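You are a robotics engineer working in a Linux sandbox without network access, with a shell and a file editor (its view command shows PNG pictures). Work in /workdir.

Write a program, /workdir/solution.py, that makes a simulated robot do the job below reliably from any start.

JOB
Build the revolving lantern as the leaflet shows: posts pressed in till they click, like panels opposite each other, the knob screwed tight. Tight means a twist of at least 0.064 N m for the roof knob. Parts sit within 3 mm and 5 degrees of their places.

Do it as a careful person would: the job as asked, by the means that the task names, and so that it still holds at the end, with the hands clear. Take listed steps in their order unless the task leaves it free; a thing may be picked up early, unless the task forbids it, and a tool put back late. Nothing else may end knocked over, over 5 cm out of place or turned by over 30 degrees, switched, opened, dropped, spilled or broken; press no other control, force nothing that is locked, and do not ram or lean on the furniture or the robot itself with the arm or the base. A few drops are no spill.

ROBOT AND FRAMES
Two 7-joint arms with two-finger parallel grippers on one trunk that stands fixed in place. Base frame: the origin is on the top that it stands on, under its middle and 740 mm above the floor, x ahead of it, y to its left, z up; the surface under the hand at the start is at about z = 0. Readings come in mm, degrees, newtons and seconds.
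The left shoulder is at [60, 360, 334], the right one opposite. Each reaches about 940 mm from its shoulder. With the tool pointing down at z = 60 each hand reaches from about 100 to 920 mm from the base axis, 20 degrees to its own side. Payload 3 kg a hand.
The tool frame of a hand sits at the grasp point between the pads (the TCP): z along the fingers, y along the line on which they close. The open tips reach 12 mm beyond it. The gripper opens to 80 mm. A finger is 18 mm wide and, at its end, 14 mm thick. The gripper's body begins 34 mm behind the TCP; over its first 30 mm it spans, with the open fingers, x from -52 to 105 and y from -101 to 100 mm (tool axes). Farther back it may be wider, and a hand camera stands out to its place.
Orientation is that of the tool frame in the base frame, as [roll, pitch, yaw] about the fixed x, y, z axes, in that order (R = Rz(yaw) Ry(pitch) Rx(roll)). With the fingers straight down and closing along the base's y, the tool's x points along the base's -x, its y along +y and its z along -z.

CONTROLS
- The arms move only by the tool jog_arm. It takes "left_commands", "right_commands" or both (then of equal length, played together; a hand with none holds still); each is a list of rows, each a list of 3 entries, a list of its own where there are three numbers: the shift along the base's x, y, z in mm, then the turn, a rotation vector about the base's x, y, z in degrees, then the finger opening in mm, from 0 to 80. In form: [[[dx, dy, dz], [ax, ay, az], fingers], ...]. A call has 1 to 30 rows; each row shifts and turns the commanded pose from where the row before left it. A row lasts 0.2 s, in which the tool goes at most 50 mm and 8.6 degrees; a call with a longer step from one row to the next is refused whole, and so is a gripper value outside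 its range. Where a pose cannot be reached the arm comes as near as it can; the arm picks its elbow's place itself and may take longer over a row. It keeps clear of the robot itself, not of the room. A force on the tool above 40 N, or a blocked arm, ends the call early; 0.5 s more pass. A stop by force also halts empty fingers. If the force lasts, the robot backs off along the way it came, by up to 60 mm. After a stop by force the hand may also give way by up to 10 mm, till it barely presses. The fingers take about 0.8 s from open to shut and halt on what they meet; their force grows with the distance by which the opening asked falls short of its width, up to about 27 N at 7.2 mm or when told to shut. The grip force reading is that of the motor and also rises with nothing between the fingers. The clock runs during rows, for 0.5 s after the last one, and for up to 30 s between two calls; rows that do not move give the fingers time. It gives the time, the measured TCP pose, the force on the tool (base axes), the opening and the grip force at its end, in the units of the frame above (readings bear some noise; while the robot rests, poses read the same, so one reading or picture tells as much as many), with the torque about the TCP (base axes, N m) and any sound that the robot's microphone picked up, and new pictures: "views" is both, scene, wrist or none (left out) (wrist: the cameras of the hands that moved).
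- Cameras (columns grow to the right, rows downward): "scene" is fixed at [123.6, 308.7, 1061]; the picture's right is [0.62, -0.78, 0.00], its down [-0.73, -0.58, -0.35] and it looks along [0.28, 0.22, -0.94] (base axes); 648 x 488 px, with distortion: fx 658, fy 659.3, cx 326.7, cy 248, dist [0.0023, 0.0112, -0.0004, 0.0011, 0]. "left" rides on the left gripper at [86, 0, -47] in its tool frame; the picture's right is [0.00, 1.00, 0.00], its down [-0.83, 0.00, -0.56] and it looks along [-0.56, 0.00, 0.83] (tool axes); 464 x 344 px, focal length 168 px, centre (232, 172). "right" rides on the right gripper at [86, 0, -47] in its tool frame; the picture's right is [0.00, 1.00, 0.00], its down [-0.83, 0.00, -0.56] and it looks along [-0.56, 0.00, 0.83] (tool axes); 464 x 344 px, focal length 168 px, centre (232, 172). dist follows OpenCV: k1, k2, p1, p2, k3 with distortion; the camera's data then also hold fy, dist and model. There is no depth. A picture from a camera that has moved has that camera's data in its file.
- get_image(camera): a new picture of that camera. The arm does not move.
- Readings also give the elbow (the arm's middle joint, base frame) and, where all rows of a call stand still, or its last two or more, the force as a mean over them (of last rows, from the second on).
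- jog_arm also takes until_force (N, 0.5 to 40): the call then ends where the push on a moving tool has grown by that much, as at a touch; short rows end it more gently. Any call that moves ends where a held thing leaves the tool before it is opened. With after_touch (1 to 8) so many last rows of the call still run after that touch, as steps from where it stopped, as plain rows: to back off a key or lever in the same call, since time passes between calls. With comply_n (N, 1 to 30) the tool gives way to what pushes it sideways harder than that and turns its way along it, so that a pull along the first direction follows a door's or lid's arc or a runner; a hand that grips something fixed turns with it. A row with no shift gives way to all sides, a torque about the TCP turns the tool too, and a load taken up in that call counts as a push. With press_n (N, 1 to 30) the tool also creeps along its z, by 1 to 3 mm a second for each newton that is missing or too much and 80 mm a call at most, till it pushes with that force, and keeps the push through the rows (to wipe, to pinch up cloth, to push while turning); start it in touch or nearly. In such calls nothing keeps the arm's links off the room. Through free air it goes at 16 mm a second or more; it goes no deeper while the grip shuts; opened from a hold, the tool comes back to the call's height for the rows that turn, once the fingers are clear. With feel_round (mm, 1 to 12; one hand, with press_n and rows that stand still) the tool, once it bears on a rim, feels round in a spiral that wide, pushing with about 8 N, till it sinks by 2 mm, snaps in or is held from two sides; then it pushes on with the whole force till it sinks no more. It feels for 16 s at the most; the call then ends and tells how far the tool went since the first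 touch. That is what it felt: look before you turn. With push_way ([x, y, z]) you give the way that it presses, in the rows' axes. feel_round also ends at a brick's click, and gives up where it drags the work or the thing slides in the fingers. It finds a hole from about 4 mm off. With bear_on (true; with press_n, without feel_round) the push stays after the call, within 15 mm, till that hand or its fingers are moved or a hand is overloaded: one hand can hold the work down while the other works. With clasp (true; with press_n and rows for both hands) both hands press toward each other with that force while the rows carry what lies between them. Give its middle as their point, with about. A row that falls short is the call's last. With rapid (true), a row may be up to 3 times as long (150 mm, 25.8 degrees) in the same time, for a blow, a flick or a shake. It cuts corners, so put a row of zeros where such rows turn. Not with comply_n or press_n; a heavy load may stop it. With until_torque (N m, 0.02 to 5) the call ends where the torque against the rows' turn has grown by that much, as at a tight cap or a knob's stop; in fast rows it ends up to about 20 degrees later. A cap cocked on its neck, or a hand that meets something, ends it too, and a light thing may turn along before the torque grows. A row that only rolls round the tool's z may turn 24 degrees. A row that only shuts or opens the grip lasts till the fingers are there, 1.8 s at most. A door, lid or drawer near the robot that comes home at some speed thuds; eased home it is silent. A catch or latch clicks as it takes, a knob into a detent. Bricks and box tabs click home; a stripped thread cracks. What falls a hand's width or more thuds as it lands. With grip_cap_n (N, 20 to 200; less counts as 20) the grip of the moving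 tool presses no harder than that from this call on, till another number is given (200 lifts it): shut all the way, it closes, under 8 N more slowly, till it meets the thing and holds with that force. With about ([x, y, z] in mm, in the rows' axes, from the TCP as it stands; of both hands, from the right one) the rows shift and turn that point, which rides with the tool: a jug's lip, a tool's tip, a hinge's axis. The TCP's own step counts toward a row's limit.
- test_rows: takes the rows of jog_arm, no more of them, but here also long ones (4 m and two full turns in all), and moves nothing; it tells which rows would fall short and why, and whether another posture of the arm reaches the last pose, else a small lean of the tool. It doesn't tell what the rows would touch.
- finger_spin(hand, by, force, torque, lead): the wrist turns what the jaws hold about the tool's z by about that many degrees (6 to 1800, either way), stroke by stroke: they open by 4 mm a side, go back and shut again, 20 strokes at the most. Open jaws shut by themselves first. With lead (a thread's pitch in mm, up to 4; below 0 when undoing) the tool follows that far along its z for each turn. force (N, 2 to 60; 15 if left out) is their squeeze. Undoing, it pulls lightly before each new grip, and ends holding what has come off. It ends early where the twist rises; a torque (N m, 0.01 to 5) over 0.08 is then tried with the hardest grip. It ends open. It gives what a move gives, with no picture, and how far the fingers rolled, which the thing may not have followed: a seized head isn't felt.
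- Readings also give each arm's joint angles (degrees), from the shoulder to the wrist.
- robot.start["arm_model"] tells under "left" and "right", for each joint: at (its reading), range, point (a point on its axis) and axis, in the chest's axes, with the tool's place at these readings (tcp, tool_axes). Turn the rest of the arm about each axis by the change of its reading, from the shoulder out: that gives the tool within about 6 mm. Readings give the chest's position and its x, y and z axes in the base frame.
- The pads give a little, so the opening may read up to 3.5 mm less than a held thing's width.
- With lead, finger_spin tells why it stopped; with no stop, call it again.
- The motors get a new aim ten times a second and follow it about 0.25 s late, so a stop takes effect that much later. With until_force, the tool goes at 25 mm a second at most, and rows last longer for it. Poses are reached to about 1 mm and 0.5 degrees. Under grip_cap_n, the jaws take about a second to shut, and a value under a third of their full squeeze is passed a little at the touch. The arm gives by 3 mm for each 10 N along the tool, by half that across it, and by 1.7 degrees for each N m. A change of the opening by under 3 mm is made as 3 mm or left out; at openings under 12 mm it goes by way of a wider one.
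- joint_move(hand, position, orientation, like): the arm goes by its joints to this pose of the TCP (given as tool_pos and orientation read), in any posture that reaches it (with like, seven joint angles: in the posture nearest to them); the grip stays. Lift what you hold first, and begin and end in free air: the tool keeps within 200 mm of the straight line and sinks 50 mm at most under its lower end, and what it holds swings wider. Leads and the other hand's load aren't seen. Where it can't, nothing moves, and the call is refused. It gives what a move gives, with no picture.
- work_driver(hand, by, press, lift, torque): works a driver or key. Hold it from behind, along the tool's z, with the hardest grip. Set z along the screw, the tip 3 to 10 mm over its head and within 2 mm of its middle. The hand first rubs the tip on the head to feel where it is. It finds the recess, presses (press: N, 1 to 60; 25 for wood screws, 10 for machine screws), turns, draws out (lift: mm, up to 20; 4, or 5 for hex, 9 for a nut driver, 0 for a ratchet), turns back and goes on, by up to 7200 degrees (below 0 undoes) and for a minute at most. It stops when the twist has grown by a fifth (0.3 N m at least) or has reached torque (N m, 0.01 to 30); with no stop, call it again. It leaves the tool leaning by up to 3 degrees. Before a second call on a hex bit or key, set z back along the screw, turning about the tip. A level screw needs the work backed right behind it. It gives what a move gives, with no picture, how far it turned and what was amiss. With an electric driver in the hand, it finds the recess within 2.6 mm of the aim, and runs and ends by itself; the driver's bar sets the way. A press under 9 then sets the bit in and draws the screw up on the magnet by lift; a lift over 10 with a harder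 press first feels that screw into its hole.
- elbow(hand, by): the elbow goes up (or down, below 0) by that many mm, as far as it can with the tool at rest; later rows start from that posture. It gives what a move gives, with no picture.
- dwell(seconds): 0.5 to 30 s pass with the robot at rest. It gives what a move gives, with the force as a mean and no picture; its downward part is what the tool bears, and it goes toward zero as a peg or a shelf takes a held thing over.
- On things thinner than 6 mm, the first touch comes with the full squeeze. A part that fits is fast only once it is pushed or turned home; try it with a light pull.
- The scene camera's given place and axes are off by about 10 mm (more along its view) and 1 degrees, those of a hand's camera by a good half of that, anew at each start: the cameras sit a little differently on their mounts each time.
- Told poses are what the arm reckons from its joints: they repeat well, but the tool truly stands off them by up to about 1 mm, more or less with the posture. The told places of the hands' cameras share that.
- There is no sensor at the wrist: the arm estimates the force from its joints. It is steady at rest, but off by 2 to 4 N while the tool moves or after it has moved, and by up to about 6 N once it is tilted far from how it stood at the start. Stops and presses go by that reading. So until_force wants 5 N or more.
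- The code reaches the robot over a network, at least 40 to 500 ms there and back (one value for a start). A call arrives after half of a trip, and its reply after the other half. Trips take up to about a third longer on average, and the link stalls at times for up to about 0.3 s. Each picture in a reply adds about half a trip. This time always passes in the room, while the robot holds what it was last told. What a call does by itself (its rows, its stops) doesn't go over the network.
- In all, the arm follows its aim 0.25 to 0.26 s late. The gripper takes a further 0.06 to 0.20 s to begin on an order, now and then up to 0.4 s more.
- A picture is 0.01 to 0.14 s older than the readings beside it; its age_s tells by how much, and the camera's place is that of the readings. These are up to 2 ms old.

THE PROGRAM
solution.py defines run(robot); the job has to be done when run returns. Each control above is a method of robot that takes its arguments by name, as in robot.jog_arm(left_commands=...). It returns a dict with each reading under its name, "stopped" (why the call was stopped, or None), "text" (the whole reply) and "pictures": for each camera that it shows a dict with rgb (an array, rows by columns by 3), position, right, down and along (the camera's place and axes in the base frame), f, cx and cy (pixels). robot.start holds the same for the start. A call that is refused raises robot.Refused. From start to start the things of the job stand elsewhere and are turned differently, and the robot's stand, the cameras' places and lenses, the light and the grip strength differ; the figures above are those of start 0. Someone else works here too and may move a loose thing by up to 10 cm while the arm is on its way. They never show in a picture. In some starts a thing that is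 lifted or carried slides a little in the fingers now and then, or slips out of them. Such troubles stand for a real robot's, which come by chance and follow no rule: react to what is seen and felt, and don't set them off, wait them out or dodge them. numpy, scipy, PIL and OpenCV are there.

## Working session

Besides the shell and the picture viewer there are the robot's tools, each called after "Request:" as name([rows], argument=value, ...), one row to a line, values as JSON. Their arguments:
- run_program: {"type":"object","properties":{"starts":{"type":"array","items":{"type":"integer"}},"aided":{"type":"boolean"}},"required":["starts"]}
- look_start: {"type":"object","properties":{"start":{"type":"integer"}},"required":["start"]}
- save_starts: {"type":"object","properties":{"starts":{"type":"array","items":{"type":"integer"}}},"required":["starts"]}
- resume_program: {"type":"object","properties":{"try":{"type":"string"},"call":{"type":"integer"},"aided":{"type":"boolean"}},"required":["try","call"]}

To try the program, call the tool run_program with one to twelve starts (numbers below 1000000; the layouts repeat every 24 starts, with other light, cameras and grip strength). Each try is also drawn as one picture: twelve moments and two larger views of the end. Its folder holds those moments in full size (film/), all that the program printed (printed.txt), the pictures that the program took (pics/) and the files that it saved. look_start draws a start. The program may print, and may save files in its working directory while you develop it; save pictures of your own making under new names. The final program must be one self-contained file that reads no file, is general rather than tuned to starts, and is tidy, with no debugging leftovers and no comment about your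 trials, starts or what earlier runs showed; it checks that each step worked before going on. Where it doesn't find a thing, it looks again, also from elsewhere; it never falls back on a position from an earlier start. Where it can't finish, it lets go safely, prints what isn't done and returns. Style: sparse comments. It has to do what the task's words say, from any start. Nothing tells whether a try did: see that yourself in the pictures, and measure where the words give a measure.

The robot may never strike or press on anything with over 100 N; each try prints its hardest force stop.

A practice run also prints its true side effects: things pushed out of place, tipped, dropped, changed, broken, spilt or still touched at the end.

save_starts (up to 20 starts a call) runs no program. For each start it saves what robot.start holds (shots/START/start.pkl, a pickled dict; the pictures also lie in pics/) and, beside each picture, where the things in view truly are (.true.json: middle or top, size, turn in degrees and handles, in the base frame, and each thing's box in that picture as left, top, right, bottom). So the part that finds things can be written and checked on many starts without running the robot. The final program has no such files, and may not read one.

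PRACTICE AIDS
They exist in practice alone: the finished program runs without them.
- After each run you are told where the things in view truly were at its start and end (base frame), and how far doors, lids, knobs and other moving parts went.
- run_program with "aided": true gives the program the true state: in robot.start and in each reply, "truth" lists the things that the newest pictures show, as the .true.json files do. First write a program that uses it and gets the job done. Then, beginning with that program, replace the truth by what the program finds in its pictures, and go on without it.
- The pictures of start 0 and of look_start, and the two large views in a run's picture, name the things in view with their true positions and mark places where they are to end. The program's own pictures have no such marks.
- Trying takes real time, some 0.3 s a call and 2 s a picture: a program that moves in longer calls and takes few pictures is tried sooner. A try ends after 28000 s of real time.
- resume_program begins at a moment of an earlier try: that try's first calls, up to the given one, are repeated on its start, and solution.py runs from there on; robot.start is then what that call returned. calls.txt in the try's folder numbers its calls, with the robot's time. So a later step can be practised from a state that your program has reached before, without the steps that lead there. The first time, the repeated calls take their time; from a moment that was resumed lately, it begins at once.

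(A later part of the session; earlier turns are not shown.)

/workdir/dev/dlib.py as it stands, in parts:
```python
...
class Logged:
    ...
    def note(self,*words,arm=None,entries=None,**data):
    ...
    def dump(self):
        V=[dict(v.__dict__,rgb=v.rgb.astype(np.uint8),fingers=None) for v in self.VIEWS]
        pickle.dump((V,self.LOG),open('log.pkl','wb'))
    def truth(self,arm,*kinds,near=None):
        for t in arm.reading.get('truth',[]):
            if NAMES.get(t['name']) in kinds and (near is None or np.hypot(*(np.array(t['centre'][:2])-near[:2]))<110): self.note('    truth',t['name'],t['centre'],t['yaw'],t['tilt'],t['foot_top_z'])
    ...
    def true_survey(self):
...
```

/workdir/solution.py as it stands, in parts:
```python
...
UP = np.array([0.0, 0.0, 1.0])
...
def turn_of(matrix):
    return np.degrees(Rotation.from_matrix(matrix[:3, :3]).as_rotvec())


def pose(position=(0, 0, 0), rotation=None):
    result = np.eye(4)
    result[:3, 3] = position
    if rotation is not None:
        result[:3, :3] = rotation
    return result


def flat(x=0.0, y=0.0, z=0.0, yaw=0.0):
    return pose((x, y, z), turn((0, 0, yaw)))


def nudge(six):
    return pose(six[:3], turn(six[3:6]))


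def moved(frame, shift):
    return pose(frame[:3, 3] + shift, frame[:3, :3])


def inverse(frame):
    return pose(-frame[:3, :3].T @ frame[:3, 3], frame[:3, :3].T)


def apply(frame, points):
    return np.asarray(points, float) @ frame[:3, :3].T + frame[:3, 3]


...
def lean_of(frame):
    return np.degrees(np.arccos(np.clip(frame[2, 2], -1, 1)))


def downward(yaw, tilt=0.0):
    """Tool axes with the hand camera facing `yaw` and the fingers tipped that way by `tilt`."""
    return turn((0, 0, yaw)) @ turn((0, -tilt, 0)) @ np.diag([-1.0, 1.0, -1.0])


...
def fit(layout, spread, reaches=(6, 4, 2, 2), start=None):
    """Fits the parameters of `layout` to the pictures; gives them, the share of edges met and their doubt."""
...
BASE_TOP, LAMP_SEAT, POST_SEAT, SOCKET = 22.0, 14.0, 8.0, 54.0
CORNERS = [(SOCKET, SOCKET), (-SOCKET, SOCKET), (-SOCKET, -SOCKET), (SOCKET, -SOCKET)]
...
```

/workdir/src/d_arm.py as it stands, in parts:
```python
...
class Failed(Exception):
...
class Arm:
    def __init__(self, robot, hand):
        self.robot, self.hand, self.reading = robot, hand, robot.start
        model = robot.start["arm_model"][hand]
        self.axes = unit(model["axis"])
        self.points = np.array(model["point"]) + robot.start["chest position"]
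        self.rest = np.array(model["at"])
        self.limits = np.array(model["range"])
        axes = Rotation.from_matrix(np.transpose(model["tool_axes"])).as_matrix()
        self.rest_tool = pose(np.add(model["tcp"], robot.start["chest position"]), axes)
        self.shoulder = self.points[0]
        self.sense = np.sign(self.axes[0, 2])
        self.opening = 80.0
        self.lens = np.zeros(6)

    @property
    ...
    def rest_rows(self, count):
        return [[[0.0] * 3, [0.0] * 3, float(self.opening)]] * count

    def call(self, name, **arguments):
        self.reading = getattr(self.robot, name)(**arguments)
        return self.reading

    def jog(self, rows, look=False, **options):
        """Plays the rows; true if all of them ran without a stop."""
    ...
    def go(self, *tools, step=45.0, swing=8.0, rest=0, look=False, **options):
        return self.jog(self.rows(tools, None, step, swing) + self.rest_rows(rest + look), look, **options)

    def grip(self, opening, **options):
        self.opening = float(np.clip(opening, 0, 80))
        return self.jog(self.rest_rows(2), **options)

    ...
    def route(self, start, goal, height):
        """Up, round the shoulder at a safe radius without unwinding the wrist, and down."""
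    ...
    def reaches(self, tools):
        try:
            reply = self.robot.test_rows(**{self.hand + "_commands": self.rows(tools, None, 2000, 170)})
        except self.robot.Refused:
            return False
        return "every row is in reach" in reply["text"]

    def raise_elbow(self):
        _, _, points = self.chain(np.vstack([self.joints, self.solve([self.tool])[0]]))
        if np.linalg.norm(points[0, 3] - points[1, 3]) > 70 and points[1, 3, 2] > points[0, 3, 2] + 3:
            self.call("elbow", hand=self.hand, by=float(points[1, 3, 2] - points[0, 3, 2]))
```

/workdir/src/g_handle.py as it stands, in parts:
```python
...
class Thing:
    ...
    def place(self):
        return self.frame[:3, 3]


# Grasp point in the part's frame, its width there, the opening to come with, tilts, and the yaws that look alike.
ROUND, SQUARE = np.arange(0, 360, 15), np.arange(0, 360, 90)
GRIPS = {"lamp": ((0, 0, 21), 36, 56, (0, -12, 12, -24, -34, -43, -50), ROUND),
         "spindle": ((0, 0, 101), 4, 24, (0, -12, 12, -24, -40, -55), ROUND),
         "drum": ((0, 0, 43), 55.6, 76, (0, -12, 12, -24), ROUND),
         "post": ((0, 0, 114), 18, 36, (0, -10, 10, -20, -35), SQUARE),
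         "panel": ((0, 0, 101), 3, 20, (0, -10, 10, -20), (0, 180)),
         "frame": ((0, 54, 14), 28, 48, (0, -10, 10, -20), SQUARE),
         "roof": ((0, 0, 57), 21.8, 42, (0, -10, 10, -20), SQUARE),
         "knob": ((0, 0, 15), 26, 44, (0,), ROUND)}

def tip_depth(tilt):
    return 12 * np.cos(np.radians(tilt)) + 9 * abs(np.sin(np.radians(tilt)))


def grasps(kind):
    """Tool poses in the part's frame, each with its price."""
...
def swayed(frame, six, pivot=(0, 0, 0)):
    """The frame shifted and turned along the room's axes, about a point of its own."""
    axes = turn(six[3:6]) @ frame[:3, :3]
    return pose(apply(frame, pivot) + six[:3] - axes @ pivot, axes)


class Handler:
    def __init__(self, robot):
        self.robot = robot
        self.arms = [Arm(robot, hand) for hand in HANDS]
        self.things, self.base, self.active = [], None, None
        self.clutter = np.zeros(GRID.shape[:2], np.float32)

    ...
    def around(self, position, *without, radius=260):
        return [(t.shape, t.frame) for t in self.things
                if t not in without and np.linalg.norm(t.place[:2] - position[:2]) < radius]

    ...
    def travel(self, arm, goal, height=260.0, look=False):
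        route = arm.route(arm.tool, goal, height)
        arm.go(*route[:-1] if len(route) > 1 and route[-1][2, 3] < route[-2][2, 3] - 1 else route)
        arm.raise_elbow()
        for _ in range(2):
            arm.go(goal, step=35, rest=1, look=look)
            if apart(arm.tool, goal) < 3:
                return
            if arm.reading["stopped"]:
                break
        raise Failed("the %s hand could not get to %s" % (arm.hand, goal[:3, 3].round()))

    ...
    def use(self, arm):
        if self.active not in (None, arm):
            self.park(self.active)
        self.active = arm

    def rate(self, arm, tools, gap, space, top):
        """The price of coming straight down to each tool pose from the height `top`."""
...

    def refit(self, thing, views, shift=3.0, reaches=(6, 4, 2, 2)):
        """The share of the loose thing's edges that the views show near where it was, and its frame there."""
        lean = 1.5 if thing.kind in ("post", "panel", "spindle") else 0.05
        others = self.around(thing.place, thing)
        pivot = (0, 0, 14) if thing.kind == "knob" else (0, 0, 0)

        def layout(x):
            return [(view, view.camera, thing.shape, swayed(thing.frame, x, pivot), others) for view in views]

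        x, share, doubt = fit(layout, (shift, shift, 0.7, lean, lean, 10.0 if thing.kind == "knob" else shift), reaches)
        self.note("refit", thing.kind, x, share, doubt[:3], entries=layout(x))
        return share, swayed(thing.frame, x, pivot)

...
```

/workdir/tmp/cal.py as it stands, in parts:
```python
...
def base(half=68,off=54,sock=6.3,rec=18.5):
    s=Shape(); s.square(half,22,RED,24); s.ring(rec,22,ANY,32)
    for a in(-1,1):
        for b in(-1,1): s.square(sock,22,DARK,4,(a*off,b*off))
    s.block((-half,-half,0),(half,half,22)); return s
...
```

```bash
cd /workdir; cp src/g_handle.py tmp/g_old.py; python3 - <<'E'
s=open('src/g_handle.py').read()
a=s.index('    def refit(self, thing'); 
s=s[:a]+'''    def refit(self, thing, views, shift=3.0, reaches=(6, 4, 2, 2), lean=None):
        """The share of the thing's edges that the views show near where it was, and its frame there."""
        lean = lean or (1.5 if thing.kind in ("post", "panel", "spindle") else 0.05)
        others = self.around(thing.place, thing)
        pivot = (0, 0, 14) if thing.kind == "knob" else (0, 0, 0)

        def layout(x):
            return [(view, view.camera, thing.shape, swayed(thing.frame, x, pivot), others) for view in views]

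        x, share, doubt = fit(layout, (shift, shift, 0.5, lean, lean, 10.0 if thing.kind == "knob" else max(shift, 1)), reaches)
        self.note("refit", thing.kind, x, share, doubt[:3], entries=layout(x))
        return share, swayed(thing.frame, x, pivot)

    def refit_lantern(self, views, held=(), shift=2.0, reaches=(5, 3, 2, 2)):
        parts = [self.base] + [t for t in self.things if t.seat is not None]
        others = self.around(self.base.place, *parts, *[t for t, _ in held]) + [(t.shape, frame) for t, frame in held]
        hiders = [others + [(t.shape, t.frame) for t in parts if t is not part] for part in parts]

        def layout(x):
            frame = swayed(self.base.frame, x)
            return [(view, view.camera, part.shape, frame if part is self.base else frame @ part.seat, hider)
                    for view in views for part, hider in zip(parts, hiders)]

        x, share, doubt = fit(layout, (shift, shift, 0.7, 0.05, 0.05, shift), reaches)
        self.note("lantern", x, share, doubt[:3], entries=layout(x))
        self.place_lantern(swayed(self.base.frame, x))
        return share

    def place_lantern(self, frame):
        self.base.frame = frame
        for part in self.things:
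            if part.seat is not None:
                part.frame = frame @ part.seat

    def refit_held(self, load, view):
        """Measures how the thing lies in the fingers; gives the share of its edges that were met."""
        thing = load.thing
        others = self.around(view.tool[:3, 3], thing)
        spin = 2.0 if thing.kind == "roof" else 0.4
        swing = 1.5 if thing.kind in ("frame", "lamp", "drum", "roof", "knob") else 0.3

        def layout(x, origin):
            return [(view, view.camera, thing.shape, view.tool @ nudge(x) @ origin, others)]

        def attempt(origin, spread):
            x, share, _ = fit(lambda x: layout(x, origin), spread, (4, 3, 2, 2))
            return share, x, origin

        share, x, origin = attempt(load.origin, (0.7, 0.3, 0.7, swing, 1.0, spin))
        if share < FAIR[thing.kind] or abs(x[2]) > 1.5 or abs(x[4]) > 2.5:
            down = -view.tool[2, :3] * (1, 0, 1)
            tries = [attempt(nudge([*(slide * down), 0, pitch, 0]) @ load.origin, (2, 0.3, 2, 2 * swing, 2, spin))
                     for slide, pitch in itertools.product((0, 3, 6, 10, 14, 18, 22), (0, -5, 5))]
            best = max(tries, key=lambda entry: entry[0])
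            if best[0] > share + 0.04:
                share, x, origin = best
                if share > FAIR[thing.kind] - 0.1:
                    load.origin = nudge(x) @ origin
        self.note("held", thing.kind, x, share, (load.origin @ inverse(load.first))[:3, 3], entries=layout(x, origin))
        if share > FAIR[thing.kind] - 0.15:
            load.held = nudge(x) @ origin
        return share

    def plan(self, thing, seats):
        """Ways to take the thing and bring it to one of the frames `seats`, the cheapest first."""
        _, width, opening, _, alike = GRIPS[thing.kind]
        space, plans = self.space(thing), []
        for arm, (grasp, price) in itertools.product(self.arms, grasps(thing.kind)):
            holds = [flat(yaw=yaw) @ grasp for yaw in alike]
            top = 170 + grasp[2, 3]
            take = self.rate(arm, [thing.frame @ hold for hold in holds], opening, space, top)
            if take.min() > 60:
                continue
            give = self.rate(arm, [seat @ hold for seat in seats for hold in holds], width + 12, space, top)
            for i, j in itertools.product(np.argsort(take)[:2], np.argsort(give)[:2]):
                spin = holds[j % len(holds)] @ inverse(holds[i])
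                plans.append((price + take[i] + give[j] + 0.2 * (arm is not self.active), arm, holds[i], j // len(holds), spin))
        return sorted(plans, key=lambda entry: entry[0])

    def choose(self, thing, seats):
        """The cheapest plan whose whole way the robot says it can reach."""
        for price, arm, hold, index, spin in self.plan(thing, seats)[:60]:
            if price > 55:
                break
            self.use(arm)
            top = 170 + hold[2, 3]
            grasp, goal = thing.frame @ hold, seats[index] @ spin @ hold
            if arm.reaches(arm.route(arm.tool, grasp, 200) + arm.route(grasp, goal, top)):
                self.note("==", thing.kind, arm.hand, price, "tilt", 180 - lean_of(hold), index)
                return arm, hold, index, spin
            self.note("  no", arm.hand, price, 180 - lean_of(hold), arm.refusal)
        raise Failed("no way to bring the %s to its place" % thing.kind)

    def take(self, arm, thing, hold, opening=None):
        arm.opening = float(opening or GRIPS[thing.kind][2])
        views = []
        for rise, reaches in ((130, (8, 5, 3, 2)), (55, (5, 3, 2, 2))):
            goal = moved(thing.frame @ hold, rise * UP)
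            self.travel(arm, goal, 200 if views == [] else 0, look=True)
            views.append(arm.view())
            share, frame = self.refit(thing, views, reaches=reaches)
            if share < FAIR[thing.kind] - 0.2:
                raise Lost(thing, "is not where it was")
            thing.frame = frame
        arm.go(moved(thing.frame @ hold, 45 * UP), step=15)
        arm.go(thing.frame @ hold, step=10, rest=1, until_force=9)
        self.note("down", (inverse(thing.frame @ hold) @ arm.tool)[:3, 3], arm=arm)
        held = inverse(arm.tool) @ thing.frame
        arm.grip(GRIPS[thing.kind][1] - 4.5 if thing.kind == "drum" else 0)
        self.note("shut", arm=arm)
        held[1, 3] -= apply(held, hold[:3, 3])[1]
        self.load = Load(arm, thing, held)
        self.check_load()
        arm.go(moved(arm.tool, 25 * UP), step=6)
        self.note("lifted", arm=arm)
        self.check_load()
        return self.load

    def check_load(self):
        load = self.load
        if load and load.arm.gap < max(1.2, min(load.gap - 3, 0.5 * load.gap)):
            self.load = None
            self.note("LOST", load.thing.kind, arm=load.arm)
            load.thing.frame = load.frame
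            raise Lost(load.thing, "is not in the fingers")

    def release(self, rise=60.0):
        load, self.load = self.load, None
        arm, load.thing.frame = load.arm, load.frame
        arm.grip(load.gap + 14)
        arm.go(moved(arm.tool, rise * UP), step=15, look=True)
'''
s=s.replace('''        self.things, self.base, self.active = [], None, None
''','''        self.things, self.base, self.active, self.load = [], None, None, None
''')
s=s.replace('''        arm.raise_elbow()
        for _ in range(2):
            arm.go(goal, step=35, rest=1, look=look)
''','''        self.check_load()
        arm.raise_elbow()
        for _ in range(2):
            arm.go(goal, step=35, rest=1, look=look)
            self.check_load()
''')
s=s.replace('''

# Grasp point in''','''

class Load:
    """A thing in the fingers, with its frame in the tool's."""

    def __init__(self, arm, thing, held):
        self.arm, self.thing, self.gap = arm, thing, arm.gap
        self.held = self.origin = self.first = held

    @property
    def frame(self):
        return self.arm.tool @ self.held


class Lost(Failed):
    def __init__(self, thing, how):
        super().__init__("the %s %s" % (thing.kind, how))
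        self.thing = thing


# The share of its edges that a picture shows of a thing whose place is right.
FAIR = {"lamp": 0.7, "spindle": 0.7, "drum": 0.62, "post": 0.68, "panel": 0.68, "frame": 0.7, "roof": 0.6, "knob": 0.62}

# Grasp point in''')
s=s.replace('"frame": ((0, 54, 14)','"frame": ((0, 54, 12)').replace('"knob": ((0, 0, 15)','"knob": ((0, 0, 14)')
open('src/g_handle.py','w').write(s)
s=open('src/d_arm.py').read()
s=s.replace('''        return "every row is in reach" in reply["text"]''','''        self.refusal = reply["text"][:200]
        return "every row is in reach" in reply["text"]''').replace("        self.opening = 80.0\n","        self.opening = 80.0\n        self.refusal = None\n")
open('src/d_arm.py','w').write(s)
E
cat > src/h_build.py <<'E'


# ---------------------------------------------------------------- building

# Height of each seat over the table, height over it from which the part can strike, and the push that sends it home.
SEATS = {"lamp": (14, 8, 10), "spindle": (20, 16, 24), "drum": (63, 62, 0), "post": (9, 13, 24), "panel": (22, 110, 7),
         "frame": (132, 14, 12), "roof": (130, 16, 12), "knob": (191, 11, 0)}


class Builder(Handler):
    def loose(self, kind, colour=None):
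        return [t for t in self.things if t.kind == kind and t.seat is None and colour in (None, t.colour)]

    def fitted(self, kind):
        return [t for t in self.things if t.kind == kind and t.seat is not None]

    def aim(self, load):
        view = load.arm.view()
        self.refit_held(load, view)
        self.refit_lantern([view], [(load.thing, view.tool @ load.held)])
        return view

    def lower(self, load, seat):
        """Brings the held part down on its seat; gives how far above it the part has stopped."""
        arm, entry = load.arm, SEATS[load.thing.kind][1]

        def goal(height):
            return moved(self.base.frame @ seat, height * UP) @ inverse(load.held)

        for height in (entry + 12, entry + 5):
            self.aim(load)
            arm.go(goal(height), step=12, rest=1, look=True)
            self.check_load()
        self.aim(load)
        off = inverse(self.base.frame @ seat) @ load.frame
        self.note("off", off[:3, 3], turn_of(off))
        if entry > 30:
            arm.go(goal(entry - 12), step=4, until_force=7)
        if not arm.reading["stopped"]:
            arm.go(goal(-8), step=4 if entry < 30 else 6, until_force=7)
        self.note("in", load.frame[2, 3], arm=arm)
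        self.check_load()
        return load.frame[2, 3] - seat[2, 3]

    def install(self, thing, seats):
        """Puts the thing on one of the seats, given in the base's frame, and tells on which."""
        _, entry, push = SEATS[thing.kind]
        arm, hold, index, spin = self.choose(thing, [self.base.frame @ seat for seat in seats])
        load, seat = self.take(arm, thing, hold), seats[index] @ spin
        above = moved(self.base.frame @ seat, (entry + 60) * UP)
        self.travel(arm, above @ inverse(load.held), 170 + hold[2, 3], look=True)
        left = self.lower(load, seat)
        if push:
            arm.jog(arm.rest_rows(10), press_n=push, push_way=[0, 0, -1])
            self.note("press", load.frame[2, 3], arm=arm)
        if thing.kind == "knob":
            return self.screw(load, seat)
        if thing.kind in ("spindle", "frame", "roof", "lamp", "panel"):
            arm.go(moved(arm.tool, 7 * UP), step=2, rest=2)
            self.note("pull", load.frame[2, 3], arm=arm)
            arm.jog(arm.rest_rows(8), press_n=push, push_way=[0, 0, -1])
        self.release()
        self.truth(arm, thing.kind, "base", near=self.base.place)
        thing.seat = inverse(self.base.frame) @ thing.frame
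        self.refit_lantern([arm.view()])
        _, frame = self.refit(thing, [arm.view()], 1.0)
        thing.seat = inverse(self.base.frame) @ frame
        self.note("seat", (inverse(seat) @ thing.seat)[:3, 3], turn_of(inverse(seat) @ thing.seat))
        if thing.kind in ("post", "panel"):
            thing.seat = seat
        self.place_lantern(self.base.frame)
        return index

    def screw(self, load, seat):
        arm = load.arm
        for by, torque in ((360, 0.04), (720, 0.04), (1080, 0.04), (1080, 0.04), (180, 0.075)):
            arm.call("finger_spin", hand=arm.hand, by=by, force=15, torque=torque, lead=1.5)
            self.note("spin", load.frame[2, 3], arm=arm)
            arm.opening = arm.gap
            arm.jog(arm.rest_rows(1), look=True)
            self.refit_lantern([arm.view()])
            self.truth(arm, "knob", "base", "roof", near=self.base.place)
        self.release()

    def stand_up(self, thing):
        """Takes the lying knob with the hand tipped one way and sets it down with the hand tipped the other way."""
        space, plans = self.space(thing), []
        heading = np.degrees(np.arctan2(thing.frame[1, 2], thing.frame[0, 2]))
        middle = apply(thing.frame, (0, 0, 12))
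        for arm, (yaw, first, second) in itertools.product(self.arms, ((0, -40, 20), (180, 20, -40))):
            grasp = pose((*middle[:2], tip_depth(first) + 1), downward(heading + yaw, first))
            held = inverse(grasp) @ thing.frame
            tools = []
            for spot, facing in itertools.product(self.vacant, range(0, 360, 30)):
                tool = pose((*spot, 0), downward(facing, second))
                low = apply(tool @ held, thing.shape.edges[:, :3])[:, 2].min()
                tools.append(moved(tool, UP * max(0.5 - low, tip_depth(second) + 0.5)))
            give = self.rate(arm, tools, 44, space, 200)
            plans.append((self.rate(arm, [grasp], 44, space, 200)[0] + give.min(), arm, grasp, tools[give.argmin()]))
        price, arm, grasp, goal = min(plans, key=lambda entry: entry[0])
        self.note("== stand", arm.hand, price)
        self.use(arm)
        load = self.take(arm, thing, inverse(thing.frame) @ grasp)
        self.travel(arm, moved(goal, 40 * UP), 220, look=True)
        self.refit_held(load, arm.view())
        arm.go(goal, step=6, until_force=6)
        self.note("set", arm=arm)
        self.release()
        thing.frame = flat(*thing.place[:2])
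        self.truth(arm, "knob")
        _, thing.frame = self.refit(thing, [arm.view()], 5, (12, 8, 5, 3, 2))

    def build(self):
        self.vacant = [self.loose(kind)[0].place[:2].copy() for kind in ("drum", "frame", "roof")]
        self.install(self.loose("lamp")[0], [flat(z=14)])
        self.install(self.loose("spindle")[0], [flat(*self.fitted("lamp")[0].seat[:2, 3], 20)])
        tip = apply(self.fitted("spindle")[0].seat, (0, 0, 102))
        self.install(self.loose("drum")[0], [flat(*tip[:2], 63)])
        seats = [flat(*corner, 9) for corner in CORNERS]
        for post in self.loose("post"):
            seats.pop(self.install(post, seats))
        sides = [flat(yaw=yaw) @ flat(0, SOCKET, BASE_TOP) for yaw in SQUARE]
        first, second = self.loose("panel", "red")
        index = self.install(first, sides)
        self.install(second, [sides[index - 2]])
        sides = [sides[index - 1], sides[index - 3]]
        for panel in self.loose("panel", "yellow"):
            sides.pop(self.install(panel, sides))
        self.install(self.loose("frame")[0], [flat(z=132)])
        self.install(self.loose("roof")[0], [flat(z=130)])
        knob = self.loose("knob")[0]
        self.stand_up(knob)
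        self.install(knob, [self.fitted("roof")[0].seat @ flat(z=61)])
E
cat > dev/e9.py <<'E'
class Dev(Logged,Builder):
    pass
def run(robot):
    d=Dev(robot)
    try: d.true_survey(); d.build()
    except Exception: d.note(traceback.format_exc()[-600:])
    d.dump()
E
cat src/[a-h]_*.py dev/dlib.py dev/e9.py > solution.py; python3 -c "import solution"
```

```text
(no output)
```

Request:
run_program(starts=[20,23,6], aided=true)

```text
start 20: the program ran to its end; ended at 97 s after 56 calls; force stops 0; side effects: none; picture: runs/012_start20/film.png
truly, at the start (base frame, mm): lantern base middle [370.0, -132.0, 11.0], turned 89.0 degrees; red lantern panel middle [325.0, 389.0, 59.0], turned -98.0 degrees; yellow lantern panel middle [404.0, 377.0, 59.0], turned -98.0 degrees; red lantern panel middle [364.0, 383.0, 59.0], turned -98.0 degrees; yellow lantern panel middle [443.0, 371.0, 59.0], turned -98.0 degrees; round lamp middle [236.0, 405.0, 12.0], turned -159.0 degrees; brass spindle middle [210.0, 270.0, 56.0], turned -91.0 degrees; picture drum middle [371.0, 12.0, 29.0], turned -5.0 degrees; top frame middle [230.0, 77.0, 6.0], turned -98.0 degrees; lantern roof middle [424.0, 136.0, 36.0], turned 3.0 degrees; grooved post middle [390.0, 267.0, 75.0], turned -91.0 degrees; grooved post middle [345.0, 267.0, 75.0], turned -91.0 degrees; grooved post middle [300.0, 268.0, 75.0], turned -91.0 degrees; grooved post middle [255.0, 269.0, 75.0], turned -91.0 degrees; roof knob middle [509.0, 365.0, 13.0], turned 93.0 degrees; lantern leaflet middle [625.0, 59.0, 133.0], turned -85.0 degrees
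truly, at the end (base frame, mm): lantern base middle [370.0, -132.0, 11.0], turned 89.0 degrees; red lantern panel middle [325.0, 389.0, 59.0], turned -98.0 degrees; yellow lantern panel middle [404.0, 377.0, 59.0], turned -98.0 degrees; red lantern panel middle [364.0, 383.0, 59.0], turned -98.0 degrees; yellow lantern panel middle [443.0, 371.0, 59.0], turned -98.0 degrees; round lamp middle [236.0, 405.0, 12.0], turned -159.0 degrees; brass spindle middle [210.0, 270.0, 56.0], turned -91.0 degrees; picture drum middle [371.0, 12.0, 29.0], turned -5.0 degrees; top frame middle [230.0, 77.0, 6.0], turned -98.0 degrees; lantern roof middle [424.0, 136.0, 36.0], turned 3.0 degrees; grooved post middle [390.0, 267.0, 75.0], turned -91.0 degrees; grooved post middle [345.0, 267.0, 75.0], turned -91.0 degrees; grooved post middle [300.0, 268.0, 75.0], turned -91.0 degrees; grooved post middle [255.0, 269.0, 75.0], turned -91.0 degrees; roof knob middle [509.0, 365.0, 13.0], turned 93.0 degrees; steel gear middle [340.0, -805.0, 9.0], turned -81.0 degrees

start 23: the program ran to its end; ended at 688 s after 302 calls; force stops 1, the hardest at 40 N; side effects: none; picture: runs/012_start23/film.png
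truly, at the start (base frame, mm): lantern base middle [207.0, -102.0, 11.0], turned -148.0 degrees; red lantern panel middle [366.0, 345.0, 59.0], turned -88.0 degrees; yellow lantern panel middle [446.0, 348.0, 59.0], turned -88.0 degrees; red lantern panel middle [406.0, 347.0, 59.0], turned -88.0 degrees; yellow lantern panel middle [486.0, 349.0, 59.0], turned -88.0 degrees; round lamp middle [240.0, 413.0, 12.0], turned 122.0 degrees; brass spindle middle [333.0, 242.0, 56.0], turned -95.0 degrees; picture drum middle [422.0, -131.0, 29.0], turned 30.0 degrees; top frame middle [128.0, 109.0, 6.0], turned 174.0 degrees; lantern roof middle [456.0, 100.0, 36.0], turned 76.0 degrees; grooved post middle [513.0, 225.0, 75.0], turned -95.0 degrees; grooved post middle [468.0, 230.0, 75.0], turned -95.0 degrees; grooved post middle [423.0, 234.0, 75.0], turned -95.0 degrees; grooved post middle [378.0, 238.0, 75.0], turned -95.0 degrees; roof knob middle [268.0, 136.0, 13.0], turned 53.0 degrees; lantern leaflet middle [650.0, -7.0, 133.0], turned -89.0 degrees
truly, at the end (base frame, mm): lantern base middle [208.0, -105.0, 11.0], turned -148.0 degrees; red lantern panel middle [254.0, -76.0, 76.0], turned -57.0 degrees; yellow lantern panel middle [237.0, -152.0, 76.0], turned -148.0 degrees; round lamp middle [209.0, -106.0, 26.0], turned 7.0 degrees; picture drum middle [209.0, -106.0, 87.0], turned -148.0 degrees; top frame middle [209.0, -105.0, 138.0], turned -148.0 degrees; lantern roof middle [460.0, 52.0, 37.0], turned 49.0 degrees; grooved post middle [283.0, -122.0, 78.0], turned 122.0 degrees; grooved post middle [225.0, -31.0, 78.0], turned 122.0 degrees; grooved post middle [134.0, -88.0, 78.0], turned 122.0 degrees; roof knob middle [268.0, 136.0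, 13.0], turned 53.0 degrees; lantern leaflet middle [650.0, -9.0, 133.0], turned -89.0 degrees; post holder middle [423.0, 234.0, 10.0], turned 85.0 degrees; steel gear middle [340.0, -805.0, 9.0], turned -81.0 degrees; steel gear middle [245.0, -805.0, 9.0], turned -90.0 degrees; bridge plate middle [305.0, -710.0, 6.0], turned 0.0 degrees

start 6: the program ran to its end; ended at 689 s after 287 calls; force stops 0; side effects: none; picture: runs/012_start6/film.png
truly, at the start (base frame, mm): lantern base middle [306.0, -74.0, 11.0], turned -85.0 degrees; red lantern panel middle [462.0, 373.0, 59.0], turned -86.0 degrees; yellow lantern panel middle [542.0, 378.0, 59.0], turned -86.0 degrees; red lantern panel middle [502.0, 376.0, 59.0], turned -86.0 degrees; yellow lantern panel middle [582.0, 381.0, 59.0], turned -86.0 degrees; round lamp middle [257.0, 339.0, 12.0], turned -40.0 degrees; brass spindle middle [248.0, 265.0, 56.0], turned -97.0 degrees; picture drum middle [472.0, -116.0, 29.0], turned 94.0 degrees; top frame middle [189.0, 113.0, 6.0], turned -110.0 degrees; lantern roof middle [426.0, 95.0, 36.0], turned -90.0 degrees; grooved post middle [427.0, 244.0, 75.0], turned -97.0 degrees; grooved post middle [382.0, 249.0, 75.0], turned -97.0 degrees; grooved post middle [338.0, 254.0, 75.0], turned -97.0 degrees; grooved post middle [293.0, 259.0, 75.0], turned -97.0 degrees; roof knob middle [281.0, 429.0, 13.0], turned -29.0 degrees; lantern leaflet middle [643.0, 93.0, 133.0], turned -93.0 degrees
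truly, at the end (base frame, mm): lantern base middle [304.0, -73.0, 11.0], turned -86.0 degrees; red lantern panel middle [357.0, -69.0, 76.0], turned -86.0 degrees; yellow lantern panel middle [308.0, -127.0, 76.0], turned -176.0 degrees; red lantern panel middle [250.0, -76.0, 76.0], turned -86.0 degrees; yellow lantern panel middle [301.0, -20.0, 76.0], turned 4.0 degrees; round lamp middle [305.0, -72.0, 26.0], turned -174.0 degrees; brass spindle middle [305.0, -72.0, 72.0], turned 36.0 degrees; picture drum middle [305.0, -71.0, 87.0], turned -85.0 degrees; top frame middle [304.0, -72.0, 138.0], turned -176.0 degrees; lantern roof middle [428.0, 123.0, 36.0], turned -92.0 degrees; grooved post middle [439.0, -121.0, 17.0], turned -95.0 degrees; grooved post middle [354.0, -15.0, 78.0], turned -86.0 degrees; grooved post middle [246.0, -23.0, 78.0], turned -86.0 degrees; grooved post middle [254.0, -131.0, 78.0], turned -86.0 degrees; roof knob middle [281.0, 429.0, 13.0], turned -29.0 degrees; lantern leaflet middle [643.0, 93.0, 133.0], turned -93.0 degrees
```

```bash
cd /workdir; tail -12 runs/012_start20/notes.txt | cut -c1-300; echo; grep -v "lantern \[\|refit\|^down\|^off\|truth lantern base" runs/012_start23/notes.txt | sed 's/stopped in row \([0-9]*\) ([a-z]* hand): the force on the tool changed by as much as was asked; the commanded.*/TOUCH\1/; s/ M\[[^]]*\]//' | cut -c1-170 | grep -v "^#.*held.* 0\.[89]"
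```

```text
rvey(); d.build()
                          ~~~~~~~^^
  File "solution.py", line 1076, in build
    self.install(self.loose("lamp")[0], [flat(z=14)])
    ~~~~~~~~~~~~^^^^^^^^^^^^^^^^^^^^^^^^^^^^^^^^^^^^^
  File "solution.py", line 1009, in install
    arm, hold, index, spin = self.choose(thing, [self.base.frame @ seat for seat in seats])
                             ~~~~~~~~~~~^^^^^^^^^^^^^^^^^^^^^^^^^^^^^^^^^^^^^^^^^^^^^^^^^^^
  File "solution.py", line 922, in choose
    raise Failed("no way to bring the %s to its place" % thing.kind)
<run_path>.Failed: no way to bring the lamp to its place


#0 lens left [ 0.23 -2.11  0.12 -0.15  0.09  0.33  0.09 -0.63 -0.51] 0.96
#1 lens right [-0.45  5.54  4.46 -0.13  0.27 -0.13 -0.54  0.51  0.39] 0.96
#2 survey
  no right 1.89 12.00 right hand would fall short: row 7, 8, 9, 10 (row 7: the arm would meet the other arm; short by 71.0 mm and 30.0 degrees; another posture of the arm
  no right 1.90 12.00 right hand would fall short: row 7, 8, 9, 10 (row 7: the arm would meet the other arm; short by 71.0 mm and 30.0 degrees; another posture of the arm
  no right 3.95 0.00 right hand would fall short: row 2, 3, 4, 5 (row 2: the arm would meet the other arm; short by 147.0 mm and 3.0 degrees; another posture of the arm r
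  no right 3.95 0.00 right hand would fall short: row 2, 3, 4, 5 (row 2: the arm would meet the other arm; short by 147.0 mm and 3.0 degrees; another posture of the arm r
  no right 3.95 0.00 right hand would fall short: row 2, 3, 4, 5 (row 2: the arm would meet the other arm; short by 150.0 mm and 5.0 degrees; another posture of the arm r
  no right 3.95 0.00 right hand would fall short: row 2, 3, 4, 5 (row 2: the arm would meet the other arm; short by 150.0 mm and 5.0 degrees; another posture of the arm r
  no right 4.20 12.00 right hand would fall short: row 7, 8, 9, 10 (row 7: the arm would meet the other arm; short by 64.0 mm and 25.0 degrees; another posture of the arm
  no right 4.21 12.00 right hand would fall short: row 7, 8, 9, 10 (row 7: the arm would meet the other arm; short by 64.0 mm and 25.0 degrees; another posture of the arm
  no right 4.35 24.00 right hand would fall short: row 7, 8, 10, 11, 12 (row 7: the arm would meet the other arm; short by 74.0 mm and 31.0 degrees; another posture of th
  no right 4.35 24.00 right hand would fall short: row 7, 8, 10, 11, 12 (row 7: the arm would meet the other arm; short by 74.0 mm and 31.0 degrees; another posture of th
== lamp left 5.57 tilt 43.00 0
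shut l t115 [240.2 413.6  24.9] F[0.2 2.6 0.1] gap 33.4/36 
lifted l t116 [240.2 412.9  49.3] F[-0.8  3.  -1.3] gap 33.4/36 
in 15.57 l t130 [ 207.7 -103.1   38.6] F[0.2 2.8 2. ] gap 33.0/36 TOUCH5
press 15.56 l t133 [ 207.7 -103.1   38.6] F[-0.1  5.   8.1] gap 33.0/36 
pull 19.96 l t135 [ 207.5 -102.8   43. ] F[ 0.2  0.9 -0.4] gap 33.0/36 
    truth round lamp [208.0, -103.0, 26.0] 6.00 0 [14.0, 38.0]
seat [ 0.56 -0.49  2.33] [ 0.17 -0.17 -0.33]
== spindle right 1.50 tilt 12.00 0
shut r t175 [332.9 242.5 105.5] F[-0.3  0.1  0.9] gap 2.9/36 
lifted r t177 [333.2 241.7 130. ] F[-0.3  2.2 -2.6] gap 2.9/36 
in 19.84 r t190 [ 208.  -102.3  121.5] F[1.3 0.8 0.5] gap 2.9/36 TOUCH8
press 19.04 r t193 [210.4 -99.4 120.7] F[-1.1  0.6 24.5] gap 3.0/36 
pull 19.04 r t195 [ 208.6 -101.2  120.7] F[0.9 2.4 7.1] gap 3.0/36 
    truth brass spindle [208.0, -103.0, 72.0] 146.00 0 [20.0, 124.0]
seat [-0.45 -3.22 -0.95] [-1.73  0.12 -0.17]
== drum left 0.45 tilt 0.00 0
shut l t230 [ 421.5 -131.5   43.5] F[-0.1  2.7  1. ] gap 53.2/8 
lifted l t232 [ 421.8 -130.8   68.3] F[-0.9  2.4 -1.3] gap 53.2/8 
#25 held drum [-0.87  0.05  1.01 -0.03  0.29  0.  ] 0.74 [-0. -0. -0.]
in 57.83 l t248 [ 208.3 -103.4  101.2] F[-0.5  1.9  0.6] gap 53.2/7 TOUCH10
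    truth picture drum [208.0, -103.0, 87.0] -149.00 0 [58.0, 116.0]
seat [-0.38 -0.04 -4.6 ] [ 0.01  0.1  -0.11]
== post left 0.00 tilt 0.00 0
shut l t266 [512.7 225.4 119.4] F[-0.1  2.4  0.7] gap 18.0/36 
lifted l t268 [513.5 225.3 144.8] F[0.6 0.8 0.3] gap 18.0/36 
in 10.41 l t281 [ 191.1 -177.9  123.9] F[0.4 2.4 1.2] gap 18.0/36 TOUCH7
press 9.01 l t284 [ 191.3 -179.   122.5] F[ 0.5  8.4 21.9] gap 18.0/36 heard: snap
    truth grooved post [190.0, -179.0, 78.0] 122.00 0 [9.0, 146.0]
seat [-2.12 -1.08  0.06] [-0.46  0.15  0.41]
== post left 0.25 tilt 0.00 0
shut l t302 [468.3 229.3 119.7] F[ 0.8  2.5 -0.1] gap 18.0/36 
lifted l t304 [467.8 229.5 143.9] F[ 0.8  2.1 -1.2] gap 18.0/36 
in 9.34 l t317 [ 282.  -121.6  122.9] F[ 0.2  3.1 -3.8] gap 18.0/36 heard: snap | TOUCH7
press 9.24 l t320 [ 282.7 -122.9  122.8] F[-2.3  7.9 23.6] gap 18.0/36 
    truth grooved post [192.0, -180.0, 78.0] 122.00 0 [9.0, 146.0]
    truth grooved post [283.0, -122.0, 78.0] 122.00 0 [9.0, 146.0]
seat [-1.   -0.72 -0.07] [-0.24 -0.06 -0.83]
== post left 0.25 tilt 0.00 0
shut l t339 [423.6 233.5 119.2] F[ 0.8  2.  -0.5] gap 17.7/36 
lifted l t340 [423.7 233.5 144.2] F[ 0.4  2.2 -2. ] gap 18.0/36 
in 9.59 l t353 [225.8 -31.5 122.7] F[ 0.2  2.7 -1.9] gap 18.0/36 heard: snap | TOUCH7
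press 9.09 l t356 [225.9 -31.5 122.2] F[-4.5 13.5 23.9] gap 18.0/36 
    truth grooved post [192.0, -179.0, 78.0] 122.00 0 [9.0, 146.0]
    truth grooved post [283.0, -122.0, 78.0] 122.00 0 [9.0, 146.0]
    truth grooved post [226.0, -30.0, 78.0] 122.00 0 [9.0, 146.0]
seat [-0.26 -0.13 -0.39] [-0.18  0.04  0.49]
== post left 0.04 tilt 0.00 0
shut l t373 [377.8 236.7 119.8] F[1.  3.4 0.8] gap 18.0/36 
lifted l t375 [378.4 237.1 144.6] F[ 0.2  3.3 -1.2] gap 18.0/36 
in 9.86 l t388 [134.6 -87.7 123.7] F[-0.4  3.9 -1.9] gap 18.0/36 heard: snap | TOUCH7
press 8.76 l t390 [134.4 -87.5 122.6] F[-1.7 13.7 23.5] gap 18.0/36 
    truth grooved post [192.0, -179.0, 78.0] 122.00 0 [9.0, 146.0]
    truth grooved post [283.0, -122.0, 78.0] 122.00 0 [9.0, 146.0]
    truth grooved post [226.0, -31.0, 78.0] 122.00 0 [9.0, 146.0]
    truth grooved post [134.0, -88.0, 78.0] 122.00 0 [9.0, 146.0]
seat [ 0.23 -0.18 -0.76] [-0.02  0.14 -0.79]
== panel right 1.32 tilt 0.00 1
shut r t428 [366.  346.1 105.8] F[-0.7  1.8  1. ] gap 3.0/37 
lifted r t430 [365.8 345.6 130. ] F[-1.6  0.7 -2. ] gap 3.0/36 
in 21.90 r t445 [254.5 -75.7 122.7] F[-0.6  0.1  1.2] gap 3.0/36 TOUCH18
press 21.80 r t448 [254.4 -75.5 122.6] F[-0.2 -2.3  5. ] gap 3.0/36 
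pull 26.50 r t450 [253.6 -76.  127.3] F[-0.7  2.2 -3.5] gap 3.0/36 
    truth red lantern panel [255.0, -76.0, 76.0] -58.00 0 [22.0, 130.0]
seat [-0.01  0.82 -0.48] [ 0.2  -0.27  0.35]
== panel left 1.31 tilt 0.00 0
shut l t481 [407.4 347.5 106. ] F[-0.5  2.5 -0.1] gap 3.0/36 
lifted l t482 [407.1 347.5 131.5] F[ 0.2  2.7 -2.9] gap 3.0/36 
in 22.40 l t500 [ 163.3 -134.9  123.1] F[1.3 3.9 1.6] gap 3.0/36 TOUCH18
press 22.30 l t503 [ 163.6 -135.   123. ] F[1.3 3.  6.8] gap 3.0/36 
pull 26.00 l t504 [ 163.6 -134.8  126.7] F[ 1.1  4.  -0.7] gap 3.0/36 
    truth red lantern panel [255.0, -76.0, 76.0] -58.00 0 [22.0, 130.0]
    truth red lantern panel [163.0, -134.0, 76.0] 122.00 0 [22.0, 130.0]
seat [-0.22  0.04  0.17] [-0.   -0.12  0.38]
== panel left 1.10 tilt 0.00 0
shut l t525 [449.7 346.4 105.6] F[1. 3. 0.] gap 3.0/36 
lifted l t527 [449.5 346.6 130.3] F[ 1.2  2.6 -1.7] gap 3.0/37 
#97 held panel [ 0.26  0.01 -1.2  -0.06 -0.39  0.07] 1.00 [0. 0. 0.]
in 22.14 l t544 [ 236.2 -151.9  122.3] F[-0.2  2.  -1. ] gap 3.0/36 TOUCH18
press 22.04 l t546 [ 236.6 -152.3  122.2] F[-0.4  2.2  6.8] gap 3.0/36 
pull 25.34 l t548 [ 235.8 -151.3  125.5] F[ 2.2  2.  -1.2] gap 3.0/36 
    truth red lantern panel [255.0, -77.0, 76.0] -58.00 0 [22.0, 130.0]
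    truth yellow lantern panel [237.0, -152.0, 76.0] -148.00 0 [22.0, 130.0]
    truth red lantern panel [163.0, -134.0, 76.0] 122.00 0 [22.0, 130.0]
seat [-0.13  1.41 -0.33] [ 0.35  0.19 -0.04]
== panel left 0.25 tilt 0.00 0
shut l t569 [487.5 349.1 107. ] F[-0.4  2.3  0.5] gap 3.0/36 
lifted l t571 [487.3 348.9 131.2] F[ 1.   3.3 -1.1] gap 3.0/36 
in 22.54 l t588 [179.8 -60.3 124. ] F[-1.5  4.1 -0.3] gap 3.0/36 TOUCH18
press 22.44 l t591 [179.7 -60.5 123.9] F[-1.6  3.9  7.1] gap 3.0/36 
pull 26.74 l t593 [179.5 -59.8 128.2] F[0.7 2.9 0.3] gap 3.0/36 
    truth red lantern panel [254.0, -76.0, 76.0] -57.00 0 [22.0, 130.0]
    truth yellow lantern panel [237.0, -152.0, 76.0] -148.00 0 [22.0, 130.0]
    truth red lantern panel [163.0, -134.0, 76.0] 123.00 0 [22.0, 130.0]
    truth yellow lantern panel [179.0, -60.0, 76.0] -148.00 0 [22.0, 130.0]
seat [ 0.69  0.57 -0.31] [ 0.2  -0.1  -0.06]
== frame right 0.21 tilt 0.00 0
shut r t632 [181.4 103.5  12.4] F[-0.9  0.6  0.2] gap 27.4/36 
lifted r t633 [181.3 103.8  36.5] F[-0.8  0.5 -1.7] gap 27.4/36 
in 132.04 r t644 [254.5 -76.4 144.1] F[-1.4 -0.1  0.3] gap 27.4/36 TOUCH7
press 131.94 r t646 [254.6 -76.  144. ] F[-2.5 -3.4 10.9] gap 27.4/36 
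pull 134.94 r t648 [254.9 -76.  147. ] F[-1.  -0.1 -3.3] gap 27.4/36 
    truth top frame [209.0, -105.0, 138.0] -148.00 0 [132.0, 143.0]
seat [-1.23 -0.27 -0.55] [0.14 0.11 0.11]
== roof left 0.20 tilt 0.00 0
shut l t684 [455.6 100.4  56.8] F[0.7 3.2 0.2] gap 21.3/36 
lifted l t686 [455.5 100.2  82.2] F[-0.2  1.7 -0.7] gap 21.3/36 
LOST roof l t688 [412.9  49.5 235.3] F[ 1.4  2.4 -1.6] gap 0.0/28 heard: thud | stopped in row 6 (left hand): the held thing left the tool; the commanded pose is now the 
      ~~~~~~~^^
  File "solution.py", line 1091, in build
    self.install(self.loose("roof")[0], [flat(z=130)])
    ~~~~~~~~~~~~^^^^^^^^^^^^^^^^^^^^^^^^^^^^^^^^^^^^^^
  File "solution.py", line 1012, in install
    self.travel(arm, above @ inverse(load.held), 170 + hold[2, 3], look=True)
    ~~~~~~~~~~~^^^^^^^^^^^^^^^^^^^^^^^^^^^^^^^^^^^^^^^^^^^^^^^^^^^^^^^^^^^^^^
  File "solution.py", line 770, in travel
    self.check_load()
    ~~~~~~~~~~~~~~~^^
  File "solution.py", line 955, in check_load
    raise Lost(load.thing, "is not in the fingers")
<run_path>.Lost: the roof is not in the fingers
```

```bash
cd /workdir; cat > tmp/n.sh <<'E'
#!/bin/bash
# usage: n.sh run [pattern]
sed 's/stopped in row \([0-9]*\) ([a-z]* hand): the force on the tool changed by as much as was asked; the commanded.*/TOUCH\1/; s/ M\[[^]]*\]//; s/; the commanded pose.*//; s/  */ /g' runs/$1*/notes.txt | grep -E "${2:-.}" | cut -c1-${3:-170}
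E
chmod +x tmp/n.sh; tmp/n.sh 012_start6 | awk '/== post/{n++} n>=1 && n<=2' | head -44; tmp/n.sh 012_start6 | awk '/== roof/{n++} n>=1' | head -12; grep -n "jog_arm" runs/012_start23/calls.txt | tail -3 | cut -c1-600
```

```text
== post right 0.25 tilt 0.00 0
#33 refit post [ 0.68 -0.51 -0.23 0.02 -0.52 -0.24] 0.73 [1.57 0.36 0.48]
#34 refit post [ 0.08 -0.19 -0.14 -0.21 0.14 0.4 ] 0.75 [1.24 0.25 0.31]
down [-0.93 0.75 0.34] r t277 [428. 244.3 119.3] F[-0.2 -0.8 -0.4] gap 35.6/0 
shut r t279 [428. 244.3 119.5] F[ 0. -0.8 0. ] gap 18.0/41 
lifted r t281 [427.5 243.8 144.8] F[-0.7 0.9 -0.4] gap 18.0/41 
#35 held post [-0.35 0.16 0.53 0.48 1.02 0.23] 0.79 [-0. 0. 0.]
#36 lantern [-0.59 0.34 1.06 -0.02 -0.06 0.46] 0.64 [0.11 0.12 0.23]
#37 held post [-0.27 0.11 0.34 0.43 1.1 0.17] 0.83 [-0. 0. 0.]
#38 lantern [-0.37 -0.52 0.44 -0.05 -0.01 -0.43] 0.61 [0.1 0.12 0.15]
#39 held post [-0.28 0.1 0.46 0.39 1.09 0.2 ] 0.81 [-0. 0. 0.]
#40 lantern [ 0.31 -0.12 -0.5 -0.08 -0.09 -0.28] 0.61 [0.1 0.12 0.13]
off [-0.39 -0.62 18.66] [-0.16 0.41 0.62]
in 21.58 r t292 [ 363.1 -123. 135.7] F[-1. -0.5 0.4] gap 18.0/41 TOUCH4
press 21.28 r t295 [ 365.7 -121.1 135.4] F[-1.1 -4.4 23.6] gap 18.0/41 
 truth lantern base [306.0, -74.0, 11.0] -85.00 0 [0.0, 22.0]
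#41 lantern [-0.18 0.12 0.22 -0. 0.03 1.49] 0.47 [0.1 0.1 0.14]
#42 refit post [ 0.32 0.98 0.07 0.33 -0.13 -0.02] 0.32 [0.59 0.24 0.47]
seat [-2.82 3.48 11.22] [0.41 0.42 0.09]
== post right 0.25 tilt 0.00 0
#43 refit post [ 0.34 -1.22 -0.16 -0.43 -0.19 0.12] 0.71 [1.67 0.33 0.49]
#44 refit post [ 0.63 0.13 -0.66 0.11 -0.09 -0.56] 0.73 [1.41 0.25 0.32]
down [ 0.05 0.26 -0.02] r t314 [382.4 248.8 119.2] F[-1. -0.3 -1.4] gap 36.0/0 
shut r t316 [382.4 248.8 119.3] F[-1. -0.1 -1.3] gap 18.0/41 
lifted r t317 [382.2 248.6 143.3] F[-0.8 -0.7 -1. ] gap 18.0/41 
#45 held post [-0.56 -0.04 -0.31 -0.32 0.59 0.28] 0.79 [ 0. 0. -0.]
#46 lantern [ 0.79 0.6 -1.02 -0.02 -0.06 -1.13] 0.48 [0.08 0.1 0.21]
#47 held post [-0.48 0.1 -0.44 -0.35 0.83 0.17] 0.82 [ 0. 0. -0.]
#48 lantern [-0.03 -0.22 -0.24 -0.03 -0.02 -0.09] 0.46 [0.07 0.09 0.11]
#49 held post [-0.59 0.21 -0.42 -0.35 0.72 0.03] 0.82 [ 0. 0. -0.]
#50 lantern [ 0.27 0.17 -0.19 -0.01 0.01 0.03] 0.45 [0.07 0.09 0.1 ]
off [-0.55 -0.12 17.69] [-0.02 0.17 -0.11]
in 10.01 r t329 [353.6 -14.5 123.6] F[ 0.2 -0.4 2.4] gap 18.0/41 TOUCH7
press 8.81 r t332 [354.9 -13.2 122.4] F[-1.2 -5.3 24.3] gap 18.0/41 heard: snap
 truth lantern base [307.0, -73.0, 11.0] -84.00 0 [0.0, 22.0]
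 truth grooved post [356.0, -14.0, 78.0] -85.00 0 [9.0, 146.0]
#51 lantern [ 0.95 0.02 -1.07 0.04 0.04 -0.05] 0.50 [0.09 0.08 0.12]
#52 refit post [-0.08 0.42 -0.15 0.31 -0.03 0.01] 0.78 [0.78 0.2 0.39]
seat [-1.17 1.56 0.04] [-0.06 0.08 -0.01]
== roof right 0.00 tilt 0.00 0
#123 refit roof [-0.77 -0.21 -0.02 0. 0.01 -0.32] 0.90 [0.12 0.11 0.27]
#124 refit roof [ 0. 0.11 -0.26 -0. 0.03 0.04] 0.94 [0.08 0.07 0.13]
down [ 0.17 -0.4 -0.68] r t684 [425.1 94.5 57.4] F[0.6 0.6 0.4] gap 41.0/0 
shut r t686 [425.2 94.5 57.6] F[0.3 0.1 1. ] gap 21.2/41 
lifted r t688 [426.3 94. 82.4] F[ 0.6 0.9 -1.9] gap 21.2/41 
LOST roof r t689 [421.4 88.4 226.4] F[-0.8 1.1 -0.8] gap 0.0/24 stopped in row 5 (right hand): the held thing left the tool
 ~~~~~~~^^
 File "solution.py", line 1091, in build
 self.install(self.loose("roof")[0], [flat(z=130)])
 ~~~~~~~~~~~~^^^^^^^^^^^^^^^^^^^^^^^^^^^^^^^^^^^^^^
 File "solution.py", line 1012, in install
300:300 684.3 s jog_arm
301:301 686.0 s jog_arm
302:302 687.8 s jog_arm
```

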